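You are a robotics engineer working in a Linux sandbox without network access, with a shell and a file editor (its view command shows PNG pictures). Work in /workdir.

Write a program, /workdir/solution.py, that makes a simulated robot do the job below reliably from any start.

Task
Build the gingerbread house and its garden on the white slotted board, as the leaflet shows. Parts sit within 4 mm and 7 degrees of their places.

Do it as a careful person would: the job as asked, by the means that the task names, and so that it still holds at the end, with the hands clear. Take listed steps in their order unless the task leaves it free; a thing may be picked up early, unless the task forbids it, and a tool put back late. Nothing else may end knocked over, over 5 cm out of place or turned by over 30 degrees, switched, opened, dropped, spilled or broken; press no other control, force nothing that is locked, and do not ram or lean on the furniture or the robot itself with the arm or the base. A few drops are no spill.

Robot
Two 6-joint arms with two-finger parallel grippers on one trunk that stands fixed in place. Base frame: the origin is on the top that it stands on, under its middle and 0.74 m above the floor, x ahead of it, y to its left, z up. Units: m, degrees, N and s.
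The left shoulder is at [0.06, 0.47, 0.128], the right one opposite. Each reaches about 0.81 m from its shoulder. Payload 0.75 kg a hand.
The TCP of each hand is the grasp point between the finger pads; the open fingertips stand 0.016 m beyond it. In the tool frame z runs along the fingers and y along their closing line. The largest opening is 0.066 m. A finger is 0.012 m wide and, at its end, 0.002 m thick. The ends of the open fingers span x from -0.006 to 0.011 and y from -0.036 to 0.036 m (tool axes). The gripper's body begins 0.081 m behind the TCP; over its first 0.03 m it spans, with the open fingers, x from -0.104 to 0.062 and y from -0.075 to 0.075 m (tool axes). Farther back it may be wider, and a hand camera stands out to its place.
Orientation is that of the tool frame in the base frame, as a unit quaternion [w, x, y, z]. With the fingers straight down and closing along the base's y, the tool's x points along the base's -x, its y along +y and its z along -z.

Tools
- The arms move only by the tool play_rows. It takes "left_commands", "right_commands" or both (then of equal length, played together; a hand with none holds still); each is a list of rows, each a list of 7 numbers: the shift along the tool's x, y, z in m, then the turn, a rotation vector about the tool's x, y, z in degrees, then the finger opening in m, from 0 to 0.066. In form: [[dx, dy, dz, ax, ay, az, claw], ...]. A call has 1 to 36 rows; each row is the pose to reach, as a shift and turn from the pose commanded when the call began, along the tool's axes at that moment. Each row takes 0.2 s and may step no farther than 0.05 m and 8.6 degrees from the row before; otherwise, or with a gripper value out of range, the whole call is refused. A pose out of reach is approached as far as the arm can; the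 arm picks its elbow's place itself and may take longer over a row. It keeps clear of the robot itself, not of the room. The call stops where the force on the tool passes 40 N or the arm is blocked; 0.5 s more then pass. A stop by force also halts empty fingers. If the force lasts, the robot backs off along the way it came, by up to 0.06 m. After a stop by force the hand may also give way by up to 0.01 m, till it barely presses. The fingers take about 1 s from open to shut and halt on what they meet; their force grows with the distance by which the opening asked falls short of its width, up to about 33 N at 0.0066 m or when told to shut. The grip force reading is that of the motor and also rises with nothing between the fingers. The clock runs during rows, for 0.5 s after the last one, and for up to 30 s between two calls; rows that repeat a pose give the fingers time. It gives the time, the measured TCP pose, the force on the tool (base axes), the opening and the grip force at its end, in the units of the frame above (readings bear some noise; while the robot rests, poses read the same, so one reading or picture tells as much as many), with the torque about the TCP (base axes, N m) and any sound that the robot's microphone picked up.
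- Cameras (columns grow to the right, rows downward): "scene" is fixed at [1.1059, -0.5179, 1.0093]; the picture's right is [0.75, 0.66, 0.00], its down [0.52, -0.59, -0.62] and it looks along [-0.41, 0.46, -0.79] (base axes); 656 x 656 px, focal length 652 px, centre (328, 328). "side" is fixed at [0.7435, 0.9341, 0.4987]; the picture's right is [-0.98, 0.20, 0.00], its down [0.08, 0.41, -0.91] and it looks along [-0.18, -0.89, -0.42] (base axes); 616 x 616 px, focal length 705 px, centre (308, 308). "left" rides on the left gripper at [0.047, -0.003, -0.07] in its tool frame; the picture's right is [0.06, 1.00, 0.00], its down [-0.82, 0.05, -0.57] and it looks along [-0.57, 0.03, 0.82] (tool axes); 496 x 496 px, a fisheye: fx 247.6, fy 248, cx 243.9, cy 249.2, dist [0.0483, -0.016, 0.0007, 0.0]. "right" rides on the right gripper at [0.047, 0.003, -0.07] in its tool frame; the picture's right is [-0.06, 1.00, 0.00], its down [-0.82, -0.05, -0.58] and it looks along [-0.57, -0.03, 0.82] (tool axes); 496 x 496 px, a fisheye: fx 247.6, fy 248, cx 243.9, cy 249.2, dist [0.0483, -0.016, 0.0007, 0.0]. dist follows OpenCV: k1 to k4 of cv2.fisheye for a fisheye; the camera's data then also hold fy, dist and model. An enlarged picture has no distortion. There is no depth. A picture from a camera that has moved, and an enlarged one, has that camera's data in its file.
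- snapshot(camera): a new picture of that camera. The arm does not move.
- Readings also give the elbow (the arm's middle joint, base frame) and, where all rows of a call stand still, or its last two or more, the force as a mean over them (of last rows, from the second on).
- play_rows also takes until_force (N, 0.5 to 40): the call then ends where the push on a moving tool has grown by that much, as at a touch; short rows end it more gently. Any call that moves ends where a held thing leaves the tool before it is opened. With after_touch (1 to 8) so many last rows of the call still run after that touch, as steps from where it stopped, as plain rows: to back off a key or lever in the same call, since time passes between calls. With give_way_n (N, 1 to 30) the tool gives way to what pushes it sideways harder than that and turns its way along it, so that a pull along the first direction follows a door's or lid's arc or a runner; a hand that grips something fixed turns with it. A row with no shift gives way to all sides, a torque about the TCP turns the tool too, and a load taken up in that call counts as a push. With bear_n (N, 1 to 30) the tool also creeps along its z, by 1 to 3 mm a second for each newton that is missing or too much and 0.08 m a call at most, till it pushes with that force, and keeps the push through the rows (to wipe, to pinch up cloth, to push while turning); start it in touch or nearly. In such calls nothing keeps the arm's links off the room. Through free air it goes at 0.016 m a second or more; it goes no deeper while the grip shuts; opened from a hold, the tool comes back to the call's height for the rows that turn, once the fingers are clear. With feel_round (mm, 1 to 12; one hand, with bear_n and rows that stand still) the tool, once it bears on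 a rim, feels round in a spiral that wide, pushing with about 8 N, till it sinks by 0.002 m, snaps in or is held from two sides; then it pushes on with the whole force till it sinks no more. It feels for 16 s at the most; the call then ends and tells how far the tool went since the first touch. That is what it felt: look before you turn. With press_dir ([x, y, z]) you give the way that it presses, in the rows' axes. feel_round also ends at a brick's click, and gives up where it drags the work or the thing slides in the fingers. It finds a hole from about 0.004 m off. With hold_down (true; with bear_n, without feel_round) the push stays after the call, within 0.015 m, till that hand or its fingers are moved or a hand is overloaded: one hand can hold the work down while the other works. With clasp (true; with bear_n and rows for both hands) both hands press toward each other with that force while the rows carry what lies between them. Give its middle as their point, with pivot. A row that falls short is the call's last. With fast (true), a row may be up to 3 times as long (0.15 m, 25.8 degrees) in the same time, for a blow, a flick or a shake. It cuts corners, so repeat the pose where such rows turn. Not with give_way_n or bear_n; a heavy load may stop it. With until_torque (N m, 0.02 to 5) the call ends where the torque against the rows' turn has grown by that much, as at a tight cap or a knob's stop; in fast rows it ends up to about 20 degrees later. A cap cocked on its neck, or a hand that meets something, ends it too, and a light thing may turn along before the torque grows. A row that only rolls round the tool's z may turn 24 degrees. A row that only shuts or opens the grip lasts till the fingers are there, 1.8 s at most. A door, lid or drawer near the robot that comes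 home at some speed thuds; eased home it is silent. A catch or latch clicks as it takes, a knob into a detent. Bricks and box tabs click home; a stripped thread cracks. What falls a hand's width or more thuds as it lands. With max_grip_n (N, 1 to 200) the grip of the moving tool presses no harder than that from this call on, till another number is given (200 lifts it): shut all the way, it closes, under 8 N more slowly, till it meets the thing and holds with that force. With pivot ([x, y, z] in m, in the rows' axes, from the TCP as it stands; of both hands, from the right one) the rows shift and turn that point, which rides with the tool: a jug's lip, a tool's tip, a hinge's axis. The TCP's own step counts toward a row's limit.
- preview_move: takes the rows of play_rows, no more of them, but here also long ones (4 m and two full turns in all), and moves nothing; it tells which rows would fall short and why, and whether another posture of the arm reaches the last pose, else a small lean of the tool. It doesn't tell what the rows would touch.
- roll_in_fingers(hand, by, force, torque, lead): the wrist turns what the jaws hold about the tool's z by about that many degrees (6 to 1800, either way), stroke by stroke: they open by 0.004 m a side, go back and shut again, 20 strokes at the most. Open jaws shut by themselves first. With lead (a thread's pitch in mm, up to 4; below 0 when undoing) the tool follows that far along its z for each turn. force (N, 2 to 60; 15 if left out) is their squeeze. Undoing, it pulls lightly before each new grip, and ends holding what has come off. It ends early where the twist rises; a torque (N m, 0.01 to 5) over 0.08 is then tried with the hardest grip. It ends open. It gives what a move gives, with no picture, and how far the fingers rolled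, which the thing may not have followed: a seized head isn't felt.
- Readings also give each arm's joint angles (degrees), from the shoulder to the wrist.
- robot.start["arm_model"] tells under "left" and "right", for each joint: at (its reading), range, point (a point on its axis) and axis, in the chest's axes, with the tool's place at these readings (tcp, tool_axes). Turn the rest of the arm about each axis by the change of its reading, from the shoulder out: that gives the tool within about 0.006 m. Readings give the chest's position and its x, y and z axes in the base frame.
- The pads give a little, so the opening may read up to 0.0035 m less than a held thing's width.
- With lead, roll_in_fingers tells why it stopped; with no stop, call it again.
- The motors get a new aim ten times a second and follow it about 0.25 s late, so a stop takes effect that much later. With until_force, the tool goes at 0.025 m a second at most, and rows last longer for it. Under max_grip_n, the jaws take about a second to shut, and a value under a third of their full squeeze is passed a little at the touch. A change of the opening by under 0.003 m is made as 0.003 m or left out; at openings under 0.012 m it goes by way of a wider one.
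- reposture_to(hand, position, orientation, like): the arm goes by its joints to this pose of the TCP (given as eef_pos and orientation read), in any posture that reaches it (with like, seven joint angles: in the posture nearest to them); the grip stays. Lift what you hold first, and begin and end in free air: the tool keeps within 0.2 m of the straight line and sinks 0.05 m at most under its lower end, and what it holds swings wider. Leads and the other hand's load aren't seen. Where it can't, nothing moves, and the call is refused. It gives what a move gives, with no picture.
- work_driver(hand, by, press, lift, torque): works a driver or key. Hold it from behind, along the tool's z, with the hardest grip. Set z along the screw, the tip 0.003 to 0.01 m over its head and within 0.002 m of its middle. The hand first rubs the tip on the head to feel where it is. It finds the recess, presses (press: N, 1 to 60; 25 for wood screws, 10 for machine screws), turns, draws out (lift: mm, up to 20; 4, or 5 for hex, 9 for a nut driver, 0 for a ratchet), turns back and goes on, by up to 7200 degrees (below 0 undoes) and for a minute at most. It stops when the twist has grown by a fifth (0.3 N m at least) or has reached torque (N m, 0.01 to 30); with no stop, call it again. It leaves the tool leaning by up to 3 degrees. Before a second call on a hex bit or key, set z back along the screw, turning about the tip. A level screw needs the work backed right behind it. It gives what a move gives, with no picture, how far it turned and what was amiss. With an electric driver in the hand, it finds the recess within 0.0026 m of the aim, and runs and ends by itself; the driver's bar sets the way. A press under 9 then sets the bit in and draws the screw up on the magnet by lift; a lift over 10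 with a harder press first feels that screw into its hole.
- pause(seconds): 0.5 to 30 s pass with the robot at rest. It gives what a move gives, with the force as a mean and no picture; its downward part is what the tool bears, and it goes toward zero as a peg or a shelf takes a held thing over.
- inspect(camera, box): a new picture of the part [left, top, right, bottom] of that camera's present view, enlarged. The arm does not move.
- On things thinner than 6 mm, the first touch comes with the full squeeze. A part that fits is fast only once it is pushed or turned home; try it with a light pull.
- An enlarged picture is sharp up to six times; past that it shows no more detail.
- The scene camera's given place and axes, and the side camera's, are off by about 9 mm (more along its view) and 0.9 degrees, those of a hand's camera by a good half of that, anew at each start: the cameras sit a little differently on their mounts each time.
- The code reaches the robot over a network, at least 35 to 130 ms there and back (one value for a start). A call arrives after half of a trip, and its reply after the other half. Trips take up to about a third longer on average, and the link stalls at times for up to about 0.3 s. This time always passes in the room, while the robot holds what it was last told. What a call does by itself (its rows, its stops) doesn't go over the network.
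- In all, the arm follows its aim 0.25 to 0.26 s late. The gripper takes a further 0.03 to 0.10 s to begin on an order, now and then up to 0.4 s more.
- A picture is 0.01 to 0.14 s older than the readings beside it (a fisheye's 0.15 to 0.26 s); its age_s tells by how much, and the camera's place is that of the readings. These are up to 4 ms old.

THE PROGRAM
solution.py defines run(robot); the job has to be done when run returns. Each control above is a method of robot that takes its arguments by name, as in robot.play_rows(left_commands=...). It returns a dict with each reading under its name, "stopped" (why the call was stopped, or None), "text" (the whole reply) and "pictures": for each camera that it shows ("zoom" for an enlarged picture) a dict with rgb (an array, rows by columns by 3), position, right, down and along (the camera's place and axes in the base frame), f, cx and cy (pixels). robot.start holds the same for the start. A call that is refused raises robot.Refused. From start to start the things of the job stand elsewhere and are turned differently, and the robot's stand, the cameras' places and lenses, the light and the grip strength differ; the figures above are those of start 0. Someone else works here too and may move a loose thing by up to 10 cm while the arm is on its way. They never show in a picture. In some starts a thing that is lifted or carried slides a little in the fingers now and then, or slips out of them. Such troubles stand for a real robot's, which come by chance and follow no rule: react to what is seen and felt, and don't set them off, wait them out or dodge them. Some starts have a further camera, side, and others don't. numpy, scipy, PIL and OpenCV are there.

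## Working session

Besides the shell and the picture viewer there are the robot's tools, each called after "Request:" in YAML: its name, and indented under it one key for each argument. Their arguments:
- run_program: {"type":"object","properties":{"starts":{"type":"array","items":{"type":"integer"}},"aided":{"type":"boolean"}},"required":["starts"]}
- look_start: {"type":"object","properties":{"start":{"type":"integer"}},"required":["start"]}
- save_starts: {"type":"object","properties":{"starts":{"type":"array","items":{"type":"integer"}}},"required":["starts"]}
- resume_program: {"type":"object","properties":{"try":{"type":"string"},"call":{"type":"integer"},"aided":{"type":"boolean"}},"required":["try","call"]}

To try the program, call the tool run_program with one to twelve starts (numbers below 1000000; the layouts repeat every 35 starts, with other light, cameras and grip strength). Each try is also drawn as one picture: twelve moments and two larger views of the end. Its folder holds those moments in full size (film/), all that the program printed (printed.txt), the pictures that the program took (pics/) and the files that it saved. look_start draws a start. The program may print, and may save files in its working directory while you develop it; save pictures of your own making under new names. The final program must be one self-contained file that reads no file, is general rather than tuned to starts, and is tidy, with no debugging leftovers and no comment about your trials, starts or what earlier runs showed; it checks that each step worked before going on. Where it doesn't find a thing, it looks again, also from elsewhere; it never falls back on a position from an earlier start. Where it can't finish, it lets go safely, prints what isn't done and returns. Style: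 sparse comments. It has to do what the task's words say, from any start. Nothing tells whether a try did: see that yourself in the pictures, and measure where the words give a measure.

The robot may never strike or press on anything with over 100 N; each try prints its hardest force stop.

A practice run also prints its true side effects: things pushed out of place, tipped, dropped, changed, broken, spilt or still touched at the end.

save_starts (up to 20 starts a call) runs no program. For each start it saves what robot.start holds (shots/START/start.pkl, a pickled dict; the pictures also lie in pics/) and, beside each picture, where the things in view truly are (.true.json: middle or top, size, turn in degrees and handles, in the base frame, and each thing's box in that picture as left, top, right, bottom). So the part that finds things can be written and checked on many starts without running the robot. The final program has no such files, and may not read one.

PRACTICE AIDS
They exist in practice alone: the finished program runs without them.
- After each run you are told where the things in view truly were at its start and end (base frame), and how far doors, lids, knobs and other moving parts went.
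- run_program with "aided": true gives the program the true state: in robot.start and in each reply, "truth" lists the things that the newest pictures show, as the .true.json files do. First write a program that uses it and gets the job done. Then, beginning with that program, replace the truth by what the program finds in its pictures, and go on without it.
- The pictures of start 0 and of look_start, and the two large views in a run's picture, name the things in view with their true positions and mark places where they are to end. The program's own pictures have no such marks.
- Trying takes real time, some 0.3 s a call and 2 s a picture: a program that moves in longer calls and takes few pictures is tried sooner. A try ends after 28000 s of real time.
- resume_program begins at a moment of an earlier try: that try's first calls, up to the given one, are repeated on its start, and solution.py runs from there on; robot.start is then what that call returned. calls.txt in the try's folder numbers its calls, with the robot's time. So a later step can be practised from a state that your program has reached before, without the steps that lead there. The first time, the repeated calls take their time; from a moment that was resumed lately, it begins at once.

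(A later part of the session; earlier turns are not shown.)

```bash
cd /workdir; cat src/c_find.py src/d_arm.py
```

```text
# ---------------------------------------------------------------- finding things anywhere

BASES = ('board', 'house rack', 'garden rack')
REGION = np.array([(130, -700), (790, 720)])


def rests(kind):
    """The attitudes in which a thing may be found."""
    if kind in TAB:
        return [np.eye(4), turn(0, rad(90))]
    if kind in LOLLIPOPS:
        return [turn(1, rad(a)) for a in (0, 25, 45, 60, 72, 81, 90, 100, 115, 135)]
    if kind == 'chimney':
        return [np.eye(4), turn(0, rad(90)), turn(1, rad(90)), turn(0, np.pi)]
    return [np.eye(4), turn(0, rad(140)), turn(1, rad(160))] if kind == 'roof' else [np.eye(4)]


def gaps(shape, poses, others):
    """Clearance between a shape at each of these poses and the other bodies or the table."""
    p = apply(poses, shape.cloud[::1 + len(shape.cloud) // 60])
    least = apply(poses, shape.corners)[..., 2].min(1)
    centres = apply(poses, shape.centre[None])[:, 0]
    for other in others:
        near = other.distance(centres) < shape.radius + 5
        if near.any():
            least[near] = np.minimum(least[near], other.distance(p[near]).min(1))
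    return least


class Evidence:
    """For each colour, where a picture shows it although no known thing accounts for it."""

    def __init__(self, view, known):
        self.view, self.maps = view, {}
        size = tuple(view.size[::-1])
        self.taken, self.covered = np.zeros((len(COLOURS),) + size, np.uint8), view.shaded.copy()
        for body in known:
            for points, colour in body.shape.pieces:
                flat = body.kind in BASES + ('leaflet',)
                u = view.project(apply(body.T, body.shape.cloud if flat and len(body.shape.pieces) == 1 else points))
                hull = cv2.convexHull(np.clip(u, -9000, 9000).round().astype(np.int32))
                for image in [self.taken[colour]] + [self.covered] * (not flat):
                    cv2.fillConvexPoly(image, hull, 1)
                    cv2.polylines(image, [hull], True, 1, 3)

    def map(self, colour):
        if colour not in self.maps:
            like = self.view.colour(colour)
            self.maps[colour] = like * (1 - self.taken[colour]) - .6 * (1 - like) * (1 - self.covered)
        return self.maps[colour]

    def peaks(self, colour, radius, count):
        """Pixels at the middle of the strongest blobs of about this size (mm) over the table."""
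        view = self.view
        u = np.stack(np.meshgrid(*[np.arange(0, n, 2.) for n in view.size]), -1)
        p = view.on_plane(u, 20)
        size = radius * view.f[0] / 2 / norm(p - view.camera.T[:3, 3], axis=-1)
        valid = view.inside(u, 1) & np.all((p[..., :2] > REGION[0]) & (p[..., :2] < REGION[1]), -1)
        level = np.clip(np.round(np.log2(size * .6) * 2), 0, 9)
        small, value = np.maximum(self.map(colour), 0)[::2, ::2] * valid, np.zeros(valid.shape)
        for k in np.unique(level[valid]):
            value[valid & (level == k)] = cv2.GaussianBlur(small, (0, 0), 2 ** (k / 2))[valid & (level == k)]
        found = []
        while len(found) < count and value.max() > .1:
            i = np.unravel_index(value.argmax(), value.shape)
            found.append(u[i])
            value[norm(u - u[i], axis=-1) < 2.4 * size[i]] = 0
        return found

    def score(self, poses, skin):
        """The area of the right colour, less that of a wrong one, and the area in view."""
        p = apply(poses, skin[:, :3])
        normal = skin[:, 3:6] @ np.swapaxes(poses[:, :3, :3], 1, 2)
        u = self.view.project(p)
        area = np.maximum(np.sum(normal * unit(self.view.camera.T[:3, 3] - p), -1), 0) * skin[:, 7] * self.view.inside(u, 1)
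        total = 0
        for colour in np.unique(skin[:, 6]).astype(int):
            i = skin[:, 6] == colour
            total = total + np.sum(area[:, i] * lookup(self.map(colour), u[:, i]), 1)
        return np.array([total, area.sum(1)])


def colour_match(body, views, known):
    score, area = sum(Evidence(view, known).score(body.T[None], body.shape.skin(700)) for view in views)
    return score[0] / (area[0] + 1)


def propose(kind, views, known, count=3):
    """Poses in which a thing of this kind would explain the pictures, best first, each with its quality."""
    shape, rng = SHAPES[kind], np.random.default_rng(0)
    large = kind in BASES + ('leaflet',)
    evidence = [Evidence(view, known) for view in views]
    middle = shape.ball[0] if shape.ball else shape.centre
    key, radius = shape.ball[:0:-1] if shape.ball else (shape.pieces[0][1], shape.radius * .5)
    skins = [shape.skin(n) for n in (120, 700)]
    for k, T in RACK_SEATS.get(kind, ()):
        if k in TAB:
            skins = [np.vstack([s, np.c_[apply(T, t[:, :3]), t[:, 3:6] @ T[:3, :3].T, t[:, 6:]]])
                     for s, t in zip(skins, (SHAPES[k].skin(14), SHAPES[k].skin(50)))]
    solid = [b for b in known if b.kind in SHAPES]

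    def merit(poses, skin, lawful=True):
        score, area = sum(e.score(poses, skin) for e in evidence)
        if lawful and not large:
            score = score - area * np.minimum(.04 * np.maximum(np.abs(gaps(shape, poses, solid)) - 1.5, 0), .6)
        return score, score / (area + 1)

    attitudes = np.array([turn(2, a) @ R for R in rests(kind) for a in rad(np.arange(0, 360, 12))])
    offsets = apply(attitudes, middle[None])[:, 0]
    heights = offsets[:, 2] - apply(attitudes, shape.corners)[..., 2].min(1)
    levels, stray = ([0, 5, 14, 20, 28], 0) if shape.ball else ([0] * 60, .45) if large else ([0, 14, 20] * 5, .4)
    seeds, spots = [], []
    for e in evidence:
        for u in e.peaks(key, radius, 3):
            spot = e.view.on_plane(u, 20)
            if any(norm(spot - s) < .6 * radius for s in spots):
                continue
            spots.append(spot)
            poses = np.tile(attitudes, (len(levels), 1, 1))
            z = np.add.outer(levels, heights).reshape(-1, 1)
            poses[:, :3, 3] = e.view.on_plane(u[None], z) - np.tile(offsets, (len(levels), 1))
            poses[:, :2, 3] += rng.standard_normal((len(poses), 2)) * radius * stray
            poses = poses[np.argsort(-merit(poses, skins[0], False)[0])[:120]]
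            score = merit(poses, skins[1])[0]
            for _ in range(4 if large else 2):
                seeds.append((score.max(), poses[score.argmax()]))
                score[np.sum(poses[:, :3, :3] * seeds[-1][1][:3, :3], (1, 2)) > 2.6] = -np.inf
    found = []
    for _, T in sorted(seeds, key=lambda s: -s[0])[:2 * count + 2]:
        width = np.array([radius * .2, radius * .2, 3 * (not large), .1 * (not large), .1 * (not large), .15])
        for k in range(7):
            v = rng.standard_normal((50, 6)) * width * .68 ** k
            v[0] = 0
            c = apply(T, middle)
            moves = np.tile(np.eye(4), (len(v), 1, 1))
            moves[:, :3, :3] = Rotation.from_rotvec(v[:, 3:]).as_matrix()
            moves[:, :3, 3] = c + v[:, :3] - moves[:, :3, :3] @ c
            score, quality = merit(moves @ T, skins[1])
            T = moves[score.argmax()] @ T
        found.append((score.max(), quality[score.argmax()], T))
    return [(T, quality) for _, quality, T in sorted(found, key=lambda f: -f[0])[:count]]


# ---------------------------------------------------------------- arms

UPPER, FORE, HAND, CRANK = 305.85, 300.06, 199.72, rad(11.22)
LOWEST, HIGHEST = rad([-100, -80, 31, -150, 14, -170]), rad([100, 66, 150, 150, 120, 170])
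STIFFNESS = np.array([183, 304, 416, 70, 94, 30])
DOWN = np.diag([-1., 1, -1, 1])


class Interrupted(Exception):
    """Something went otherwise than planned; the step has to be looked at and planned again."""


class Missing(Interrupted):
    """A part is not where it was thought to be."""


class Awkward(Interrupted):
    """A part has to be put down and taken anew."""


class Failed(Exception):
    """The job cannot be finished."""


def chain(q, upper=UPPER, fore=FORE):
    """The upper arm, forearm, wrist and tool as seen from the shoulder."""
    q = np.moveaxis(q, -1, 0)
    shoulder = turn(2, q[0]) @ turn(1, q[1] + CRANK)
    elbow = shoulder @ shift(z=upper) @ turn(1, q[2] - CRANK)
    wrist = elbow @ shift(z=fore) @ turn(2, q[3]) @ turn(1, q[4])
    return shoulder, elbow, wrist, wrist @ turn(2, q[5]) @ shift(z=HAND)


def solve(T, upper=UPPER, fore=FORE):
    x, y, z = np.moveaxis(T[..., :3, 3] - HAND * T[..., :3, 2], -1, 0)
    waist = np.arctan2(y, x)
    bend = np.arccos(np.clip((x * x + y * y + z * z - upper ** 2 - fore ** 2) / (2 * upper * fore), -1, 1))
    pitch = np.arctan2(np.hypot(x, y), z) - np.arctan2(fore * np.sin(bend), upper + fore * np.cos(bend))
    M = inv(turn(2, waist) @ turn(1, pitch + bend)) @ T
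    return np.stack([waist, pitch - CRANK, bend + CRANK, np.arctan2(M[..., 1, 2], M[..., 0, 2]),
                     np.arccos(np.clip(M[..., 2, 2], -1, 1)), np.arctan2(M[..., 2, 1], -M[..., 2, 0])], -1)


def strain(q, slack=0.):
    """The cost of a posture: it grows near the joints' limits and is infinite beyond them."""
    room = np.minimum(q - LOWEST, HIGHEST - q)
    cost = np.sum(np.clip(1 - room / rad([20, 20, 30, 70, 25, 15]), 0, 1) ** 2, -1) * 3
    return np.where(room.min(-1) < -slack, np.inf, cost)


def torques(q, force=np.zeros(3)):
    """What the arm's weight asks of each joint (kg m), and what a force at the pads does (N m)."""
    shoulder, elbow, wrist, tool = chain(q)
    axes = np.array([UP, shoulder[:3, 1], elbow[:3, 1], elbow[:3, 2], wrist[:3, 1], wrist[:3, 2]])
    points = np.array([T[:3, 3] for T in (shoulder, shoulder, elbow, wrist, wrist, wrist)])
    levers = [np.cross(axes, p - points) / 1000 for p in (elbow[:3, 3], wrist[:3, 3], *apply(tool, [(-10, 0, -110), PAD]))]
    weight = sum(-m * lever[:, 2] * (np.arange(6) < n) for m, lever, n in zip((.6, .4, .7), levers, (2, 3, 6)))
    return weight, levers[3] @ force


class Arm:
    """One arm. It learns where its tool truly is, and how far its soft joints trail their commands."""

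    def __init__(self, robot, name):
        self.robot, self.name, self.side = robot, name, 1 if name == 'left' else -1
        self.base = shift(60, 470 * self.side, 128)
        # Errors of the joints' zeros, the base's place and tilt, the two long links and the tool's pose.
        self.error = np.zeros(19)
        self.error_cov = np.diag(np.r_[rad([1.5, 1.2, 1.2, 3, 3, 3]), 16, 16, 5, rad([.2, .2]), 2.5, 2.5,
                                       5, 5, 5, rad([.3, .3, .3])] ** 2)
        # For each joint: sag per torque, friction, friction per torque, and what these leave unexplained here.
        self.lag = rad([[0, 1.85, 1.6, 8, 6, 0], [.3, .22, .33, .13, .08, .3], [0, .8, .6, 0, 0, 0], [0] * 6]).T
        self.lag_cov = np.array([np.diag(s ** 2) for s in rad(
            [[0, .2, .3, 2, 2, 0], [.06, .12, .1, .04, .04, .06], [0, .25, .2, 0, 0, 0], [.05] * 6]).T])
        self.way, self.held, self.q = np.zeros(6), None, None
        self.tool = Body('tool', np.eye(4))
        self.fingers = [Body('finger', np.eye(4), self.tool, shape) for shape in FINGERS]
        self.palm = [Body('palm', np.eye(4), self.tool, shape) for shape in PALM]
        self.links = [Body('link', np.eye(4), None, shape) for shape in LINKS]
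        for body in self.palm + self.links + self.fingers:
            body.margin = 1.5 if body in self.fingers else 6.
        self.read(robot.start)
        self.opening = min(self.width, 66.)
        self.camera = Body('camera', camera_pose(robot.start['pictures'][name]), self.tool)
        self.camera.doubt(2.7, 2.7, 2.7, .3, .3, .3)
        self.resume(sagging=True)

    def poses(self, q, e=None):
        e = self.error if e is None else e
        base = self.base @ from_twist(np.r_[e[6:11], 0])
        upper, fore, _, tool = chain(q + e[:6], UPPER + e[11], FORE + e[12])
        return base @ upper, base @ fore, base @ tool @ from_twist(e[13:])

    def joints(self, T):
        """The joint readings at which the tool truly is at T."""
        e = self.error
        base = self.base @ from_twist(np.r_[e[6:11], 0])
        return solve(inv(base) @ T @ inv(from_twist(e[13:])), UPPER + e[11], FORE + e[12]) - e[:6]

    def locate(self, q):
        if self.q is not None:
            moved = min(norm((q - self.q) * [500, 500, 400, 200, 200, 100]) / 200, 1)
            self.error_cov[13:, 13:] += moved * spread(.4, .4, .4, .1, .1, .1)
        self.q = q
        self.links[0].T, self.links[1].T, self.tool.T = self.poses(q)

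    def read(self, reply):
        self.reply = reply
        w, *xyz = reply[self.name + '_orientation']
        T = shift(*np.array(reply[self.name + '_eef_pos']) * 1000)
        T[:3, :3] = Rotation.from_quat([*xyz, w]).as_matrix()
        self.locate(solve(inv(self.base) @ T))
        self.width = reply[self.name + '_grip_width'] * 1000
        for finger, side in zip(self.fingers, (1, -1)):
            finger.rel = shift(y=side * self.width / 2)

    def jacobian(self):
        steps = np.sqrt(np.diag(self.error_cov)) * .1
        I = inv(self.poses(self.q)[2])
        return np.array([to_twist(I @ self.poses(self.q, self.error + d)[2]) for d in np.diag(steps)]).T / steps

    def uncertainty(self):
        J = self.jacobian()
        return J @ self.error_cov @ J.T + spread(.2, .2, .2, .06, .06, .06)

    def learn(self, cov):
        """Takes in the tool's pose as a fit has left it."""
        prior = self.uncertainty()
        gain = self.error_cov @ self.jacobian().T @ np.linalg.inv(prior)
        seen = self.tool.T
        for _ in range(2):
            self.error += gain @ to_twist(inv(self.poses(self.q)[2]) @ seen)
        self.error_cov -= gain @ (prior - cov) @ gain.T
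        self.locate(self.q)

    @staticmethod
    def terms(q, way):
        weight = torques(q)[0]
        return np.c_[weight, -way, -way * np.abs(weight), np.ones(6)]

    def resume(self, sagging=False):
        """Guesses the commanded pose from the readings."""
        self.command = self.base @ chain(self.q - sagging * np.sum(self.lag * self.terms(self.q, 0 * self.way), 1))[3]
        self.aim, self.in_step = self.q, False

    def resync(self):
        x, y, z, w = Rotation.from_matrix(self.command[:3, :3]).as_quat()
        try:
            self.read(self.robot.reposture_to(hand=self.name, position=(self.command[:3, 3] / 1000).tolist(),
                                              orientation=[float(v) for v in (w, x, y, z)],
                                              like=list(self.reply[self.name + '_joint angles'])))
            self.in_step = True
        except self.robot.Refused as refusal:
            log('resync refused', refusal)  #D
            pass

    def send(self, commands, openings, **options):
        rows, last = [], self.command
        for T, opening in zip(commands, openings):
            far, turned = apart(last, T)
            n = int(max(far / 48, turned / rad(8.4))) + 1
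            rows += [(blend(last, T, (i + 1) / n), opening) for i in range(n)]
            last = T
        for first in range(0, len(rows), 36):
            part, I = rows[first:first + 36], inv(self.command)
            numbers = [np.r_[to_twist(I @ T) / [1000, 1000, 1000, DEG, DEG, DEG], np.clip(opening / 1000, 0, .066)].tolist()
                       for T, opening in part]
            self.read(self.robot.play_rows(**{self.name + '_commands': numbers}, **options))
            self.command, self.opening = part[-1]
            if self.reply['stopped']:
                log('STOPPED', self.reply['text'])  #D
                self.resume()
                raise Interrupted(self.reply['stopped'])

    def follow(self, path, opening=None, touching=False, force=np.zeros(3)):
        """Plays postures, one a row, leading each joint by its sag, its friction and the force it is to exert."""
        last, slid, commands = self.aim if touching else self.q, np.zeros(6), []
        for q in path:
            moving = np.abs(q - last) > rad(.04)
            way = np.where(moving, np.sign(q - last), self.way)
            slid = slid * (way == self.way) + moving * np.abs(q - last)
            last, self.way = np.where(moving, q, last), way
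            terms = self.terms(q, way)
            commands.append(q - np.sum(self.lag * terms, 1) + torques(q, force)[1] / STIFFNESS)
        self.aim, start = path[-1], self.q
        openings = np.broadcast_to(self.opening if opening is None else opening, len(path))
        self.send(self.base @ chain(np.array(commands))[3], openings)
        if not touching and self.in_step:
            log('LAG', self.name, *np.degrees(np.r_[start, path[-1], commands[-1], self.q, slid]).round(3).astype(str), *self.way, self.held is not None, level=3)  #D
            self.lag_cov[:, 3, 3] += rad(.015) ** 2 + rad(.05) ** 2 * np.minimum(np.abs(self.q - start) / rad(10), 1)
            lever = np.einsum('jab,jb->ja', self.lag_cov, terms)
            noise = rad([.1, .15, .3, .15, .25, .2]) * np.where(slid > rad(.4), 1, 4)
            gain = lever / (np.sum(lever * terms, 1) + noise ** 2)[:, None]
            self.lag += gain * np.clip(self.q - path[-1], -rad(.8), rad(.8))[:, None]
            self.lag_cov -= gain[:, :, None] * lever[:, None]
        log('  follow', len(path), 'dq', np.degrees(self.q - path[-1]), 'way', self.way.astype(int), 'dp', self.tool.T[:3, 3] - self.poses(path[-1])[2][:3, 3], 'F', self.reply[self.name + '_wrist_force'], level=2)  #D

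    def timed(self, postures, pace):
        """Rows along these postures, easing in and out; pace is the longest step in mm."""
        postures = np.array(postures)
        fine = np.vstack([np.linspace(a, b, 12, endpoint=False) for a, b in zip(postures, postures[1:])] + [postures[-1:]])
        T = self.poses(fine)[2]
        steps = inv(T[:-1]) @ T[1:]
        turned = np.arccos(np.clip((np.trace(steps, axis1=1, axis2=2) - 2) / 2, -1, 1))
        along = np.r_[0, np.cumsum(np.maximum(norm(steps[:, :3, 3], axis=1), turned * 270))] / pace
        n = int(along[-1] + 2)
        speed = np.minimum(np.minimum(np.arange(1, n + 1), np.arange(n, 0, -1) - .4) / 2, 1)
        marks = np.r_[np.cumsum(speed) / speed.sum(), 1] * along[-1]
        return np.array([np.interp(marks, along, joint) for joint in fine.T]).T

    def straight(self, start, poses):
        """Postures along straight lines from a posture through these poses."""
        path = [self.poses(start)[2]]
        for T in poses:
            last, n = path[-1], int(apart(path[-1], T)[0] / 12) + 1
            path += [blend(last, T, (i + 1) / n) for i in range(n)]
        q = self.joints(np.array(path))
        q[:, 5] = np.unwrap(np.r_[self.q[5], q[:, 5]])[1:]
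        if np.any((q < LOWEST - rad(5)) | (q > HIGHEST + rad(4.5))):
            raise Interrupted('out of reach')
        return q

    def move(self, *poses, pace=10., touching=False, **options):
        self.follow(self.timed(self.straight(self.aim if touching else self.q, poses), pace), touching=touching, **options)

    def carry(self, *poses, **options):
        """Moves the held thing through these poses."""
        self.move(*[T @ inv(self.held.rel) for T in poses], **options)

    def relax(self):
        """Takes the strain out of the joints where they stand."""
        self.way = np.zeros(6)
        self.aim = self.q
        self.follow([self.q], touching=True)

    def grip(self, opening, **options):
        self.send([self.command], [opening], **options)

    def view(self, shade=()):
        return View(self.robot.snapshot(camera=self.name)['pictures'][self.name], self.camera, shade)

    def calibrate(self):
        """Finds the camera's true place on the hand from the fingertips in its pictures."""
        for opening in (66, 14):
            self.grip(opening)
            free = {self.camera: self.camera.cov, **{f: spread(0, .5, 0, 0, 0, 0) for f in self.fingers}}
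            fit = Fit([self.view()], self.fingers, free, self.fingers).search().refine()
            log('calibrate', self.name, fit.share(*self.fingers), self.camera.rel[:3, 3], [f.rel[1, 3] for f in self.fingers])  #D
            if fit.share(*self.fingers) > .3:
                self.camera.cov = fit.covariance(self.camera) + spread(.5, .5, .5, .05, .05, .05)
            else:
                fit.undo()
```

```bash
cd /workdir; sed -n 1,80p src/b_vision.py; cat src/e_plan.py
```

```text
# ---------------------------------------------------------------- vision

# Colour clusters: class, then mean and spread of log(R/G), log(B/G) and log brightness.
CLUSTERS = [
    (TEAL, -.26, -.24, 4.8, .06, .06, .4), (TEAL, -.25, -.3, 3.8, .09, .1, .45),
    (WHITE, .02, -.19, 5.35, .04, .08, .17), (WHITE, .07, -.31, 4.8, .045, .09, .4),
    (GINGER, .6, -1.17, 3.35, .09, .22, .3), (GINGER, .53, -.97, 4.4, .09, .19, .33), (GINGER, .44, -.75, 4.1, .08, .13, .55),
    (GREEN, -.38, -1.13, 3.5, .17, .24, .45), (GREEN, -.58, -1.0, 4.3, .14, .2, .4), (GREEN, -.18, -.75, 4.0, .11, .17, .55),
    (RED, .9, -.72, 3.4, .11, .14, .5), (RED, 1.22, -.62, 4.15, .17, .18, .5),
    (PINK, .5, -.15, 5.15, .13, .06, .17), (PINK, .75, -.35, 4.5, .1, .14, .33), (BLUE, -.45, .17, 4.4, .18, .12, .5),
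    (DARK, .4, -.55, 2.65, .18, .2, .3), (DARK, .1, -.28, 3.1, .12, .15, .5),
    (WOOD, .23, -.45, 4.75, .05, .07, .3), (WOOD, .21, -.52, 4.0, .07, .11, .4), (CREAM, .13, -.41, 4.85, .055, .05, .35)]


def lookup(image, u):
    flat = u.reshape(-1, 2).astype(np.float32)
    rows = -(-len(flat) // 1024)
    grid = np.resize(flat, (rows, 1024, 2))
    values = cv2.remap(image, grid, None, cv2.INTER_LINEAR, borderMode=cv2.BORDER_REPLICATE)
    return values.reshape(rows * 1024, -1)[:len(flat)].reshape(u.shape[:-1] + image.shape[2:])


def camera_pose(picture):
    T = shift(*np.array(picture['position']) * 1000)
    T[:3, :3] = Rotation.from_matrix(np.c_[picture['right'], picture['down'], picture['along']]).as_matrix()
    return T


class View:
    """A picture with its lens, the body that stands for its camera, and the parts of the robot that block it."""

    def __init__(self, picture, camera, shade=()):
        self.camera, self.shade = camera, list(shade)
        self.rgb = np.asarray(picture['rgb'], np.float32)
        self.size = np.array(self.rgb.shape[1::-1])
        self.f = np.array([picture['f'], picture.get('fy', picture['f'])])
        self.c = np.array([picture['cx'], picture['cy']]) - .5
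        self.dist = picture['dist'] if picture.get('model') == 'fisheye' else None
        self.tone = np.sqrt(cv2.GaussianBlur(self.rgb, (0, 0), .5) + 4) * 16
        self.maps = {}

    def project(self, points):
        p = apply(inv(self.camera.T), points)
        if self.dist is None:
            return p[..., :2] / np.maximum(p[..., 2:], 1e-3) * self.f + self.c
        r = norm(p[..., :2], axis=-1, keepdims=True) + 1e-9
        a = np.arctan2(r, p[..., 2:])
        a = np.minimum(a, 1.6)
        return p[..., :2] / r * a * np.polyval([*self.dist[::-1], 1], a * a) * self.f + self.c

    def rays(self, u):
        m = (np.asarray(u, float) - self.c) / self.f
        if self.dist is not None:
            a = r = norm(m, axis=-1, keepdims=True) + 1e-9
            for _ in range(5):
                a = r / np.polyval([*self.dist[::-1], 1], a * a)
            m = m / r * np.tan(np.minimum(a, 1.5))
        return unit(np.concatenate([m, np.ones_like(m[..., :1])], -1)) @ self.camera.T[:3, :3].T

    def on_plane(self, u, z):
        eye, d = self.camera.T[:3, 3], self.rays(u)
        return eye + d * (z - eye[2]) / np.minimum(d[..., 2:], -1e-3)

    def inside(self, u, border=4):
        ok = np.all((u > border) & (u < self.size - 1 - border), -1)
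        return ok if self.dist is None else ok & (norm((u - self.c) / self.f, axis=-1) < 1.07)

    def colour(self, colour, blur=0):
        """How much each pixel looks like this colour class."""
        if not self.maps:
            log = np.log(cv2.GaussianBlur(self.rgb, (0, 0), .6) + 6)
            r, g, b = cv2.split(log)
            features = r - g, b - g, (r + g + b) / 3
            like = np.zeros((len(COLOURS),) + r.shape, np.float32)
            for c, *numbers in CLUSTERS:
                d = 1 + sum(np.square((x - m) / s) for x, m, s in zip(features, numbers, numbers[3:])) / 5
                like[c] += 1 / (np.square(np.square(d)) * np.float32(np.prod(numbers[3:]) ** .5))
            total = like[:CREAM].sum(0) + 1e-3


# ---------------------------------------------------------------- keeping clear

def clearance(shape, poses, others, cap, table=True):
    """The least distance, up to cap, between a shape at each of these poses and the others or the table."""
    least = np.minimum(apply(poses, shape.corners)[..., 2].min(1), cap) if table else np.full(len(poses), float(cap))
    for other in others:
        rel = inv(other.T) @ poses
        near = np.flatnonzero(other.shape.distance(apply(rel, shape.centre[None])[:, 0]) < shape.radius + cap)
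        if len(near):
            reach = shape.distance(apply(inv(rel[near]), other.shape.centre[None])[:, 0])
            near = near[reach < other.shape.radius + cap]
        if len(near):
            least[near] = np.min([least[near], other.shape.distance(apply(rel[near], shape.cloud)).min(1),
                                  shape.distance(apply(inv(rel[near]), other.shape.cloud)).min(1)], 0)
    return least


def room(arm, q, others, opening, cap, load=None, table=True):
    """The clearance of the arm and its load at each posture, beyond what its coarser parts need anyway."""
    upper, fore, tool = arm.poses(q)
    items = [(f, tool @ shift(y=s * opening / 2), 0) for f, s in zip(FINGERS, (1, -1))]
    items += [(shape, tool, 3) for shape in PALM] + [(LINKS[0], upper, 10), (LINKS[1], fore, 10)]
    items += [(load.shape, tool @ load.rel, 0)] if load else []
    return np.min([clearance(shape, poses, others, cap + need, table) - need for shape, poses, need in items], 0)


def raised(arm, q, height):
    """The posture with the tool that much higher, drawn towards the shoulder as far as need be."""
    T = arm.poses(q)[2]
    inward = unit((arm.base[:3, 3] - T[:3, 3]) * [1, 1, 0])
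    options = arm.joints(np.array([shift(*(inward * d + UP * height)) @ T for d in (0, 25, 50, 80, 120)]))
    options[:, 5] = np.clip(q[5] + wrap(options[:, 5] - q[5]), LOWEST[5] + .01, HIGHEST[5] - .01)
    cost = np.minimum(strain(options), 99) + np.arange(5) * .7
    return options[cost.argmin()] if cost.min() < 99 else q - [0, height / 500, 0, 0, 0, 0]


def route(arm, goal, others, opening):
    """Postures that lead to the goal well clear of everything."""
    def backed(q):
        p = arm.joints(arm.poses(q)[2] @ shift(z=-35))
        return p if np.isfinite(strain(p)) and abs(p[5] - q[5]) < 1 else q

    def ways():
        for first, last in (([arm.q], [goal]), ([arm.q, backed(arm.q)], [backed(goal), goal])):
            yield first + last
            ends = first[-1], last[0]
            heights = [arm.poses(q)[2][2, 3] for q in ends]
            for top in (0, 35, 70, 110, 160, 220):
                a, b = (raised(arm, q, max(heights) + top - z) for q, z in zip(ends, heights))
                yield first + [a, b] + last
            yield first + [a, np.r_[a[0], b[1:]], b] + last
            yield first + [a, np.r_[b[0], a[1:]], b] + last

    best = (-np.inf, None)
    for way in ways():
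        q = np.vstack([arm.q, arm.timed(way, 14.)])
        free = room(arm, q, others, opening, 22, arm.held)
        gone = np.r_[0, np.cumsum(norm(np.diff(arm.poses(q)[2][:, :3, 3], axis=0), axis=1))]
        need = np.minimum(20, np.minimum(free[0] - 2 + .2 * gone, free[-1] - 2 + .2 * (gone[-1] - gone)))
        if np.all(free > np.minimum(need - 1, 1)):
            best = max(best, ((free - need).min(), way), key=lambda b: b[0])
        if best[0] >= 0:
            break
    log('  route', len(best[1] or ()), best[0], level=2)  #D
    if best[1] is None:
        raise Interrupted('no free way')
    return best[1]


# ---------------------------------------------------------------- grasps

def pinch(point, frame, tilt):
    """The tool with its pads at a point: it closes along the frame's y and leans about that axis."""
    return shift(*point) @ frame @ turn(1, rad(tilt)) @ DOWN @ shift(*-PAD)


def symmetries(kind):
    return turn(2, rad(np.arange(0, 360, 15 if kind in LOLLIPOPS else 180)))


@functools.lru_cache(None)
def grasps(kind):
    """The ways to hold a thing: the tool's poses in its frame, the widths gripped and the costs."""
    shape, rows, one, across = SHAPES[kind], [], np.eye(4), turn(2, rad(90))
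    if kind in LOLLIPOPS:
        for t, a, b in itertools.product(range(10, 111, 10), (0, -22, 22, -42, 42), (0, 180)):
            tool = pinch((0, 0, STICK), one, t) @ about(PAD, turn(2, rad(a + b))) @ shift(z=2)
            # The stick must not hide behind the ball from the hand's camera.
            shown = np.degrees(np.arccos(-tool[2, :3] @ SIGHT))
            if shown > 28:
                rows.append((tool, 2 * BALL, (t / 60) ** 2 + (a / 30) ** 2 + (max(42 - shown, 0) / 10) ** 2 + (max(shown - 75, 0) / 40) ** 2))
    elif kind == 'roof':
        rows = [(pinch((0, 0, 15), turn(2, rad(a)), t), 22, (t / 35) ** 2)
                for a in range(0, 180, 15) for t in range(-50, 51, 10)]
    elif kind == 'chimney':
        rows = [(pinch((0, 0, z), F, t), 23, (t / 60) ** 2 + abs(z - 21) / 6)
                for F in (one, across) for z in (18, 21, 24) for t in range(-100, 101, 10)]
    elif kind == 'door':
        rows = [(pinch((0, y, z), across, t), 28, (t / 45) ** 2 + abs(y) / 3 + abs(z - 38) / 12)
                for y in (-1.5, 0, 1.5) for z in (32, 38, 42) for t in range(-60, 61, 6)]
    else:
        ring = np.array([(x, 0, z) for x, z in arc(1, 0, 0, 345)])
        liked = min(shape.high[2] - 14, 50)
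        for x, z in itertools.product(range(-42, 43, 6), np.arange(shape.high[2] - 6, 22, -5)):
            cover = np.mean(shape.distance(np.vstack([ring * r + (x, 0, z) for r in (2, 4, 6)])) < 0)
            rows += [(pinch((x, 0, z), one, t), 8, (t / 35) ** 2 + (x / 16) ** 2 + ((z - liked) / 20) ** 2 + 8 * (1 - cover))
                     for t in range(-50, 51, 10) if cover > .7]
    return [np.array(column) for column in zip(*rows)]


def astray(part, T):
    """How far a part's middle is from where it would be at this pose, and by what angle it is turned from it."""
    trace = np.trace(inv(T) @ part.T @ symmetries(part.kind), axis1=1, axis2=2).max()
    return norm(part.centre - apply(T, part.shape.centre)), np.arccos(min(trace / 2 - 1, 1))


def gape(width):
    return np.minimum(np.maximum(width + 15, 26), 66)


EXTREMES = np.array(box(5, 14, (15,)) + box((-14, 26), 75, (-73,)) + box((-104, 66), 10, (-90,)) + box(30, 30, (-215,)))


class Stance:
    """The cost of having the hand on a thing at each of some poses with each grasp; clearance is checked on demand."""

    def __init__(self, arm, poses, tools, widths, others, lift):
        self.arm, self.widths, self.others = arm, widths, others
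        T = poses[None] @ tools[:, None]
        self.q = arm.joints(np.stack([T, T @ shift(z=-18), T @ shift(z=-45), shift(z=lift) @ T], 2))
        self.cost = strain(self.q).max(2) + 20 * (np.ptp(self.q[..., 5], axis=2) > 3)
        self.cost[apply(T, EXTREMES)[..., 2].min(-1) < 2] = np.inf
        self.checked = ~np.isfinite(self.cost)

    def check(self, rows):
        columns = self.cost[rows].argmin(1)
        fresh = ~self.checked[rows, columns]
        for width in np.unique(self.widths[rows[fresh]]):
            i = fresh & (self.widths[rows] == width)
            q = self.q[rows[i], columns[i], :3]
            free = room(self.arm, q.reshape(-1, 6), self.others, gape(width), 9).reshape(-1, 3).min(1)
            self.cost[rows[i], columns[i]] += np.where(free < 1, np.inf, ((9 - free) / 3.5) ** 2)
        self.checked[rows, columns] = True
        return not fresh[0]


def choose(costs, *stances):
    """The grasp that suits all these stances best: its cost, its index, and the pose chosen in each."""
    for _ in range(60):
        total = costs + sum(s.cost.min(1) for s in stances)
        rows = np.argsort(total)[:min(16, np.isfinite(total).sum())]
        if not len(rows):
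            break
        if all([s.check(rows) for s in stances]):
            return (total[rows[0]], rows[0], *[s.cost[rows[0]].argmin() for s in stances])
    return (np.inf,) + (0,) * (1 + len(stances))
```

```bash
cd /workdir; cat src/f_world.py
```

```text
# ---------------------------------------------------------------- the table and what is on it

class World:
    """Keeps track of all things, and moves the arms among them."""

    def __init__(self, robot):
        self.robot, self.things, self.lost, self.table = robot, [], [], Body('table', np.eye(4))
        self.rng, self.setbacks = np.random.default_rng(0), 0
        self.arms = {name: Arm(robot, name) for name in ('right', 'left')}
        self.scene = Body('camera', camera_pose(robot.start['pictures']['scene']))
        self.scene.doubt(6, 6, 9, .7, .7, .7)
        self.whole = View(robot.start['pictures']['scene'], self.scene)

    def named(self, *kinds):
        return [b for b in self.things if b.kind in kinds]

    def others(self, *bodies):
        return [b for b in self.things if b not in bodies]

    def whim(self, count):
        """Random costs that lead to other plans after a setback."""
        return self.rng.random(count) * min(self.setbacks, 3)

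    def shade(self):
        return [b for arm in self.arms.values() for b in arm.fingers + arm.palm[1:] + arm.links]

    def overview(self):
        picture = self.robot.snapshot(camera='scene')['pictures']['scene']
        return View(picture, self.scene, [body.frozen() for body in self.shade()])

    def glance(self, arm):
        return arm.view(self.shade())

    def zoom(self, point, size):
        side = self.whole.size.min()
        half = np.clip(size * self.whole.f[0] / norm(point - self.scene.T[:3, 3]), side / 6, side - 2) / 2
        u = np.clip(self.whole.project(point), half + 1, self.whole.size - half - 1)
        corners = [int(v) for v in (*(u - int(half)), *(u + int(half)))]
        picture = self.robot.inspect(camera='scene', box=corners)['pictures']['zoom']
        return View(picture, self.scene, [body.frozen() for body in self.shade()])

    def riders(self, body):
        return [b for b in self.things if body in b.line()]

    def observe(self, views, *subjects):
        """Fits the arms, the bases and the subjects to these pictures, searching more widely if they fit badly."""
        arms = [a for a in self.arms.values() if any(v.camera is a.camera for v in views) or a.held in subjects]
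        wide = {a.tool: a.uncertainty() for a in arms}
        wide.update({body: body.cov + spread(.2, .2, .2, .2, .2, .2) for body in subjects if body.kind not in BASES})
        narrow = {body: body.cov + spread(.3, .3, 0, 0, 0, .06) for body in self.named(*BASES)}
        wide.update({body: narrow[body] for body in subjects if body in narrow})
        if any(v.camera is self.scene for v in views):
            narrow[self.scene] = self.scene.cov + spread(.2, .2, .2, .005, .005, .005)
        shown = [b for b in self.things if b.kind in SHAPES and b.kind != 'leaflet' and (b in subjects or b.parent not in wide or b.parent in self.things)]
        fixed = [b for b in shown if not set(b.line()) & set(subjects)]
        tried = []
        for wider in (1, 5, 20):
            fit = Fit(views, shown, {**narrow, **{b: cov * wider for b, cov in wide.items()}}, self.things)
            fit.search([b for b in fit.free if b not in subjects], fixed)
            for body in subjects:
                fit.search([body], self.riders(body))
                if body.shape.ball:
                    fit.aim(body, .25 * wider ** .3)
            fit.refine()
            shares = [fit.share(*shown)] + [fit.share(*self.riders(b)) for b in subjects]
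            tried.append((np.mean(shares) - .06 * len(tried), wider, fit))
            fit.undo()
            if min(shares) > .55:
                break
        _, wider, fit = max(tried, key=lambda t: t[0])
        fit.set(fit.x)
        fit.sound = fit.share(*shown) > .42
        log('  observe', ''.join('h' if v.camera is not self.scene else 's' for v in views), 'share %.2f' % fit.share(*fit.shown), sum(fit.seen.values()), *['wider', wider, len(tried)] * (len(tried) > 1),  #D
            *['| %s %.2f/%d %s' % (b.kind, fit.share(b), fit.seen.get(b, 0), tw(inv(r) @ b.rel)) for b, r in zip(fit.free, fit.start) if b in subjects or apart(r, b.rel)[0] > 2],  #D
            'rec', record(self, views, fit))  #D
        if not fit.sound:
            fit.undo()
            return fit
        for body, rel in zip(fit.free, fit.start):
            if body in subjects and fit.share(*self.riders(body)) < .3:
                body.rel = rel
            else:
                body.cov = fit.covariance(body)
        for arm in arms:
            arm.error_cov *= wider
            arm.learn(arm.tool.cov)
        return fit

    def tell_sides(self, chimney, views):
        """Turns the chimney's model by a quarter if its notch shows on the other sides."""
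        support = []
        for _ in range(2):
            fit = Fit(views, [chimney], {chimney: spread(1, 1, 1, 2, 2, 2)}, self.things, spacing=1.5).refine()
            fit.undo()
            support.append(fit.support.get(chimney, 0))
            chimney.rel = chimney.rel @ turn(2, np.pi / 2)
        chimney.rel = chimney.rel @ turn(2, np.pi / 2 if support[1] > support[0] else np.pi)
        log('  sides', support)  #D

    def travel(self, arm, goal, opening=None):
        """Brings the arm to a posture by a free way."""
        opening = arm.opening if opening is None else opening
        way = route(arm, goal, self.others(arm.held), arm.width if arm.held else max(opening, arm.width))
        arm.follow(arm.timed(way, 26. if arm.held else 34.), opening)
        if not arm.in_step and room(arm, arm.q[None], self.others(arm.held), arm.width, 20, arm.held)[0] > 12:
            arm.resync()

    def withdraw(self, arm):
        rest = rad([35 * arm.side, -12, 100, 0, 85, 0])
        if np.abs(arm.q - rest).max() > rad(5):
            self.travel(arm, rest)

    def peer(self, arm, point, earlier=(), distance=300):
        """A picture of this point from the hand, from another side than the earlier pictures."""
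        tool = np.array([turn(2, a) @ turn(1, t) @ DOWN for a in rad(np.arange(0, 360, 20)) for t in rad([-35, -20, -5, 10, 25])] * 2)
        camera = tool @ arm.camera.rel
        sight = camera[:, :3, :3] @ [0, -.4, .917]
        eye = point - sight * np.repeat([distance, 1.25 * distance], len(tool) // 2)[:, None]
        tool[:, :3, 3] = eye - camera[:, :3, 3]
        q = arm.joints(tool)
        cost = strain(q) + .3 * norm(q - arm.q, axis=1) + 3 * (1 + sight[:, 2])
        for view in earlier:
            cost += 8 * np.maximum(unit(eye - point) @ unit(view.camera.T[:3, 3] - point) - .7, 0)
        for i in np.argsort(cost)[:np.isfinite(cost).sum()]:
            if room(arm, q[i:i + 1], self.others(arm.held), 66, 40, arm.held)[0] > 35:
                self.travel(arm, q[i], None if arm.held else 66)
                view = self.glance(arm)
                return [view.freeze()] if self.observe([view]).sound else []
        return []

    def nearest(self, point):
        return min(self.arms.values(), key=lambda arm: norm(arm.base[:2, 3] - point[:2]))

    def find_base(self, kind, views):
        best = (0, [])
        for T, _ in propose(kind, views, self.things, 3):
            for a in (0, np.pi)[:1 + (kind == 'board')]:
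                base = Body(kind, T @ turn(2, a))
                group = [base] + [Body(k, base.T @ S, base) for k, S in RACK_SEATS.get(kind, ()) if k in TAB]
                fit = Fit(views, group, {base: spread(6, 6, 8, 1, 1, 2)}, self.things + group).search().refine()
                base.T = shift(*base.T[:2, 3]) @ turn(2, yaw_of(base.T))
                best = max(best, (fit.share(*group), group), key=lambda b: b[0])
        log('base', kind, best[0], best[1] and tw(best[1][0].T))  #D
        if best[0] > .45:
            best[1][0].doubt(8, 8, 0, 0, 0, 2)
            self.things += best[1]
        return best[0] > .45

    def seats(self, base, kind):
        """The free slots or sockets of a rack that take this kind."""
        return [S for k, S in RACK_SEATS[base.kind] if (k == kind or k in LOLLIPOPS and kind in LOLLIPOPS)
                and all(apart(base.T @ S, b.T)[0] > 9 for b in self.things if b.parent is base)]

    def lodge(self, part):
        """Lets the part ride on a base if that alone bears it."""
        part.attach(None)
        for base in self.named(*BASES):
            over = np.abs(apply(inv(base.T), part.centre)[:2]) < base.shape.high[:2] - 5
            if over.all() and apply(part.T, part.shape.corners)[:, 2].min() > 2.8:
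                part.attach(base)

    def find(self, kind, views):
        def judged(T):
            part = Body(kind, T)
            for _ in range(2):
                fit = Fit(views, [part], {part: spread(2, 2, 2, 4, 4, 4)}, self.things + [part]).refine()
            part.cov = fit.covariance(part)
            quality = colour_match(part, views, self.things)
            log('   ', kind, fit.share(part), quality, fit.seen.get(part, 0), part.centre, np.degrees(np.arccos(part.T[2, 2])), level=2)  #D
            return fit.share(part) + min(quality, .5), part

        homes = [base.T @ S for base in self.named(*RACK_SEATS) for S in self.seats(base, kind)]
        merit, part = max([(0, None)] + [judged(T) for T in homes + [b.T for b in self.lost if b.kind == kind]], key=lambda m: m[0])
        if merit < 1.1:
            merit, part = max([(merit, part)] + [judged(T) for T, _ in propose(kind, views, self.things)], key=lambda m: m[0])
        log('find', kind, merit, part and tw(part.T))  #D
        if merit > .75:
            found = min([b for b in self.lost if b.kind == kind], key=lambda b: norm(b.centre - part.centre))
            found.T, found.cov = part.T, part.cov
            self.regain(found)

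    def seek(self, point, tries=4):
        """Looks for the lost parts that were last near a point, from more and more sides."""
        arm, views = self.nearest(point), []
        for k in range(tries):
            kinds = [b.kind for b in self.lost if norm(b.centre - point) < 250 or tries == 2]
            if not kinds:
                break
            aside = 110 * (k > 1) * np.array([np.cos(2.4 * k), np.sin(2.4 * k), 0])
            views += self.peer(arm, point * [1, 1, 0] + aside, views)
            if k:
                near = views + [self.zoom(point, 430)]
                for kind in kinds:
                    self.find(kind, near)
                log('  seek', [b.kind for b in self.lost], 'rec', record(self, near))  #D
        if views:
            self.withdraw(arm)

    def hunt(self):
        """Seeks the lost parts where they were last, then round each base."""
        for part in list(self.lost):
            if part in self.lost:
                self.seek(part.centre)
        for base in self.named(*BASES):
            self.seek(base.centre, 2)

    def lose(self, part):
        if part in self.things:
            part.attach(None)
            self.things.remove(part)
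            self.lost.append(part)

    def regain(self, part):
        self.lost.remove(part)
        self.things.append(part)
        self.lodge(part)

    def audit(self):
        """Looks the table over, and takes what is not in its place as lost."""
        views = [self.overview()]
        fit = self.observe(views)
        for base in self.named(*BASES):
            if fit.share(*self.riders(base)) < .55:
                base.doubt(20, 20, 0, 0, 0, 4)
                self.observe(views, base)
        views += [self.zoom(b.centre + 15 * UP, 2.7 * b.shape.radius) for b in self.named(*BASES)]
        fit = self.observe(views)
        for part in fit.shown:
            held = any(arm.held is part for arm in self.arms.values())
            if part.kind not in BASES and not held and fit.seen.get(part, 0) > 15 and fit.share(part) < .35:
                log('  audit', part.kind, fit.share(part), fit.seen[part], colour_match(part, views, self.others(part)))  #D
                if colour_match(part, views, self.others(part)) < .15:
                    self.lose(part)

    def survey(self):
        """Clears the view, and finds the board, the racks, the leaflet and the loose parts."""
        for arm in self.arms.values():
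            arm.resync()
            arm.follow(arm.timed([arm.q, np.r_[rad(35 * arm.side), arm.q[1:]]], 34.))
            self.withdraw(arm)
            arm.calibrate()
        views, given = [self.overview()], self.scene.T
        for kind in ('garden rack', 'house rack', 'board'):
            if not self.find_base(kind, views):
                raise Interrupted('the %s is not to be seen' % kind)
        self.observe(views)
        views += [self.zoom(b.centre + 15 * UP, 2.5 * b.shape.radius) for b in self.named(*BASES)]
        self.scene.doubt(2, 2, 2, .1, .1, .1)
        for body in self.named(*BASES):
            body.doubt(2, 2, 0, 0, 0, .5)
        self.observe(views)
        # The pictures leave a shift and turn of everything over the table open; the camera's given pose settles it.
        weights = 1 / np.r_[5, 5, 8, rad([.5, .5, .5])]
        x, y, yaw = -np.linalg.lstsq(adjoint(inv(given))[:, [0, 1, 5]] * weights[:, None], to_twist(inv(given) @ self.scene.T) * weights, rcond=None)[0]
        for body in self.named(*BASES) + [self.scene]:
            body.T = shift(x, y) @ turn(2, yaw) @ body.T
        self.find_base('leaflet', views[:1])
        self.lost = [Body(kind, self.named('garden rack')[0].T) for kind in LOLLIPOPS]
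        self.lost += [Body(kind, self.named('house rack')[0].T @ shift(30)) for kind in ('roof', 'roof', 'chimney')]
        self.hunt()
```

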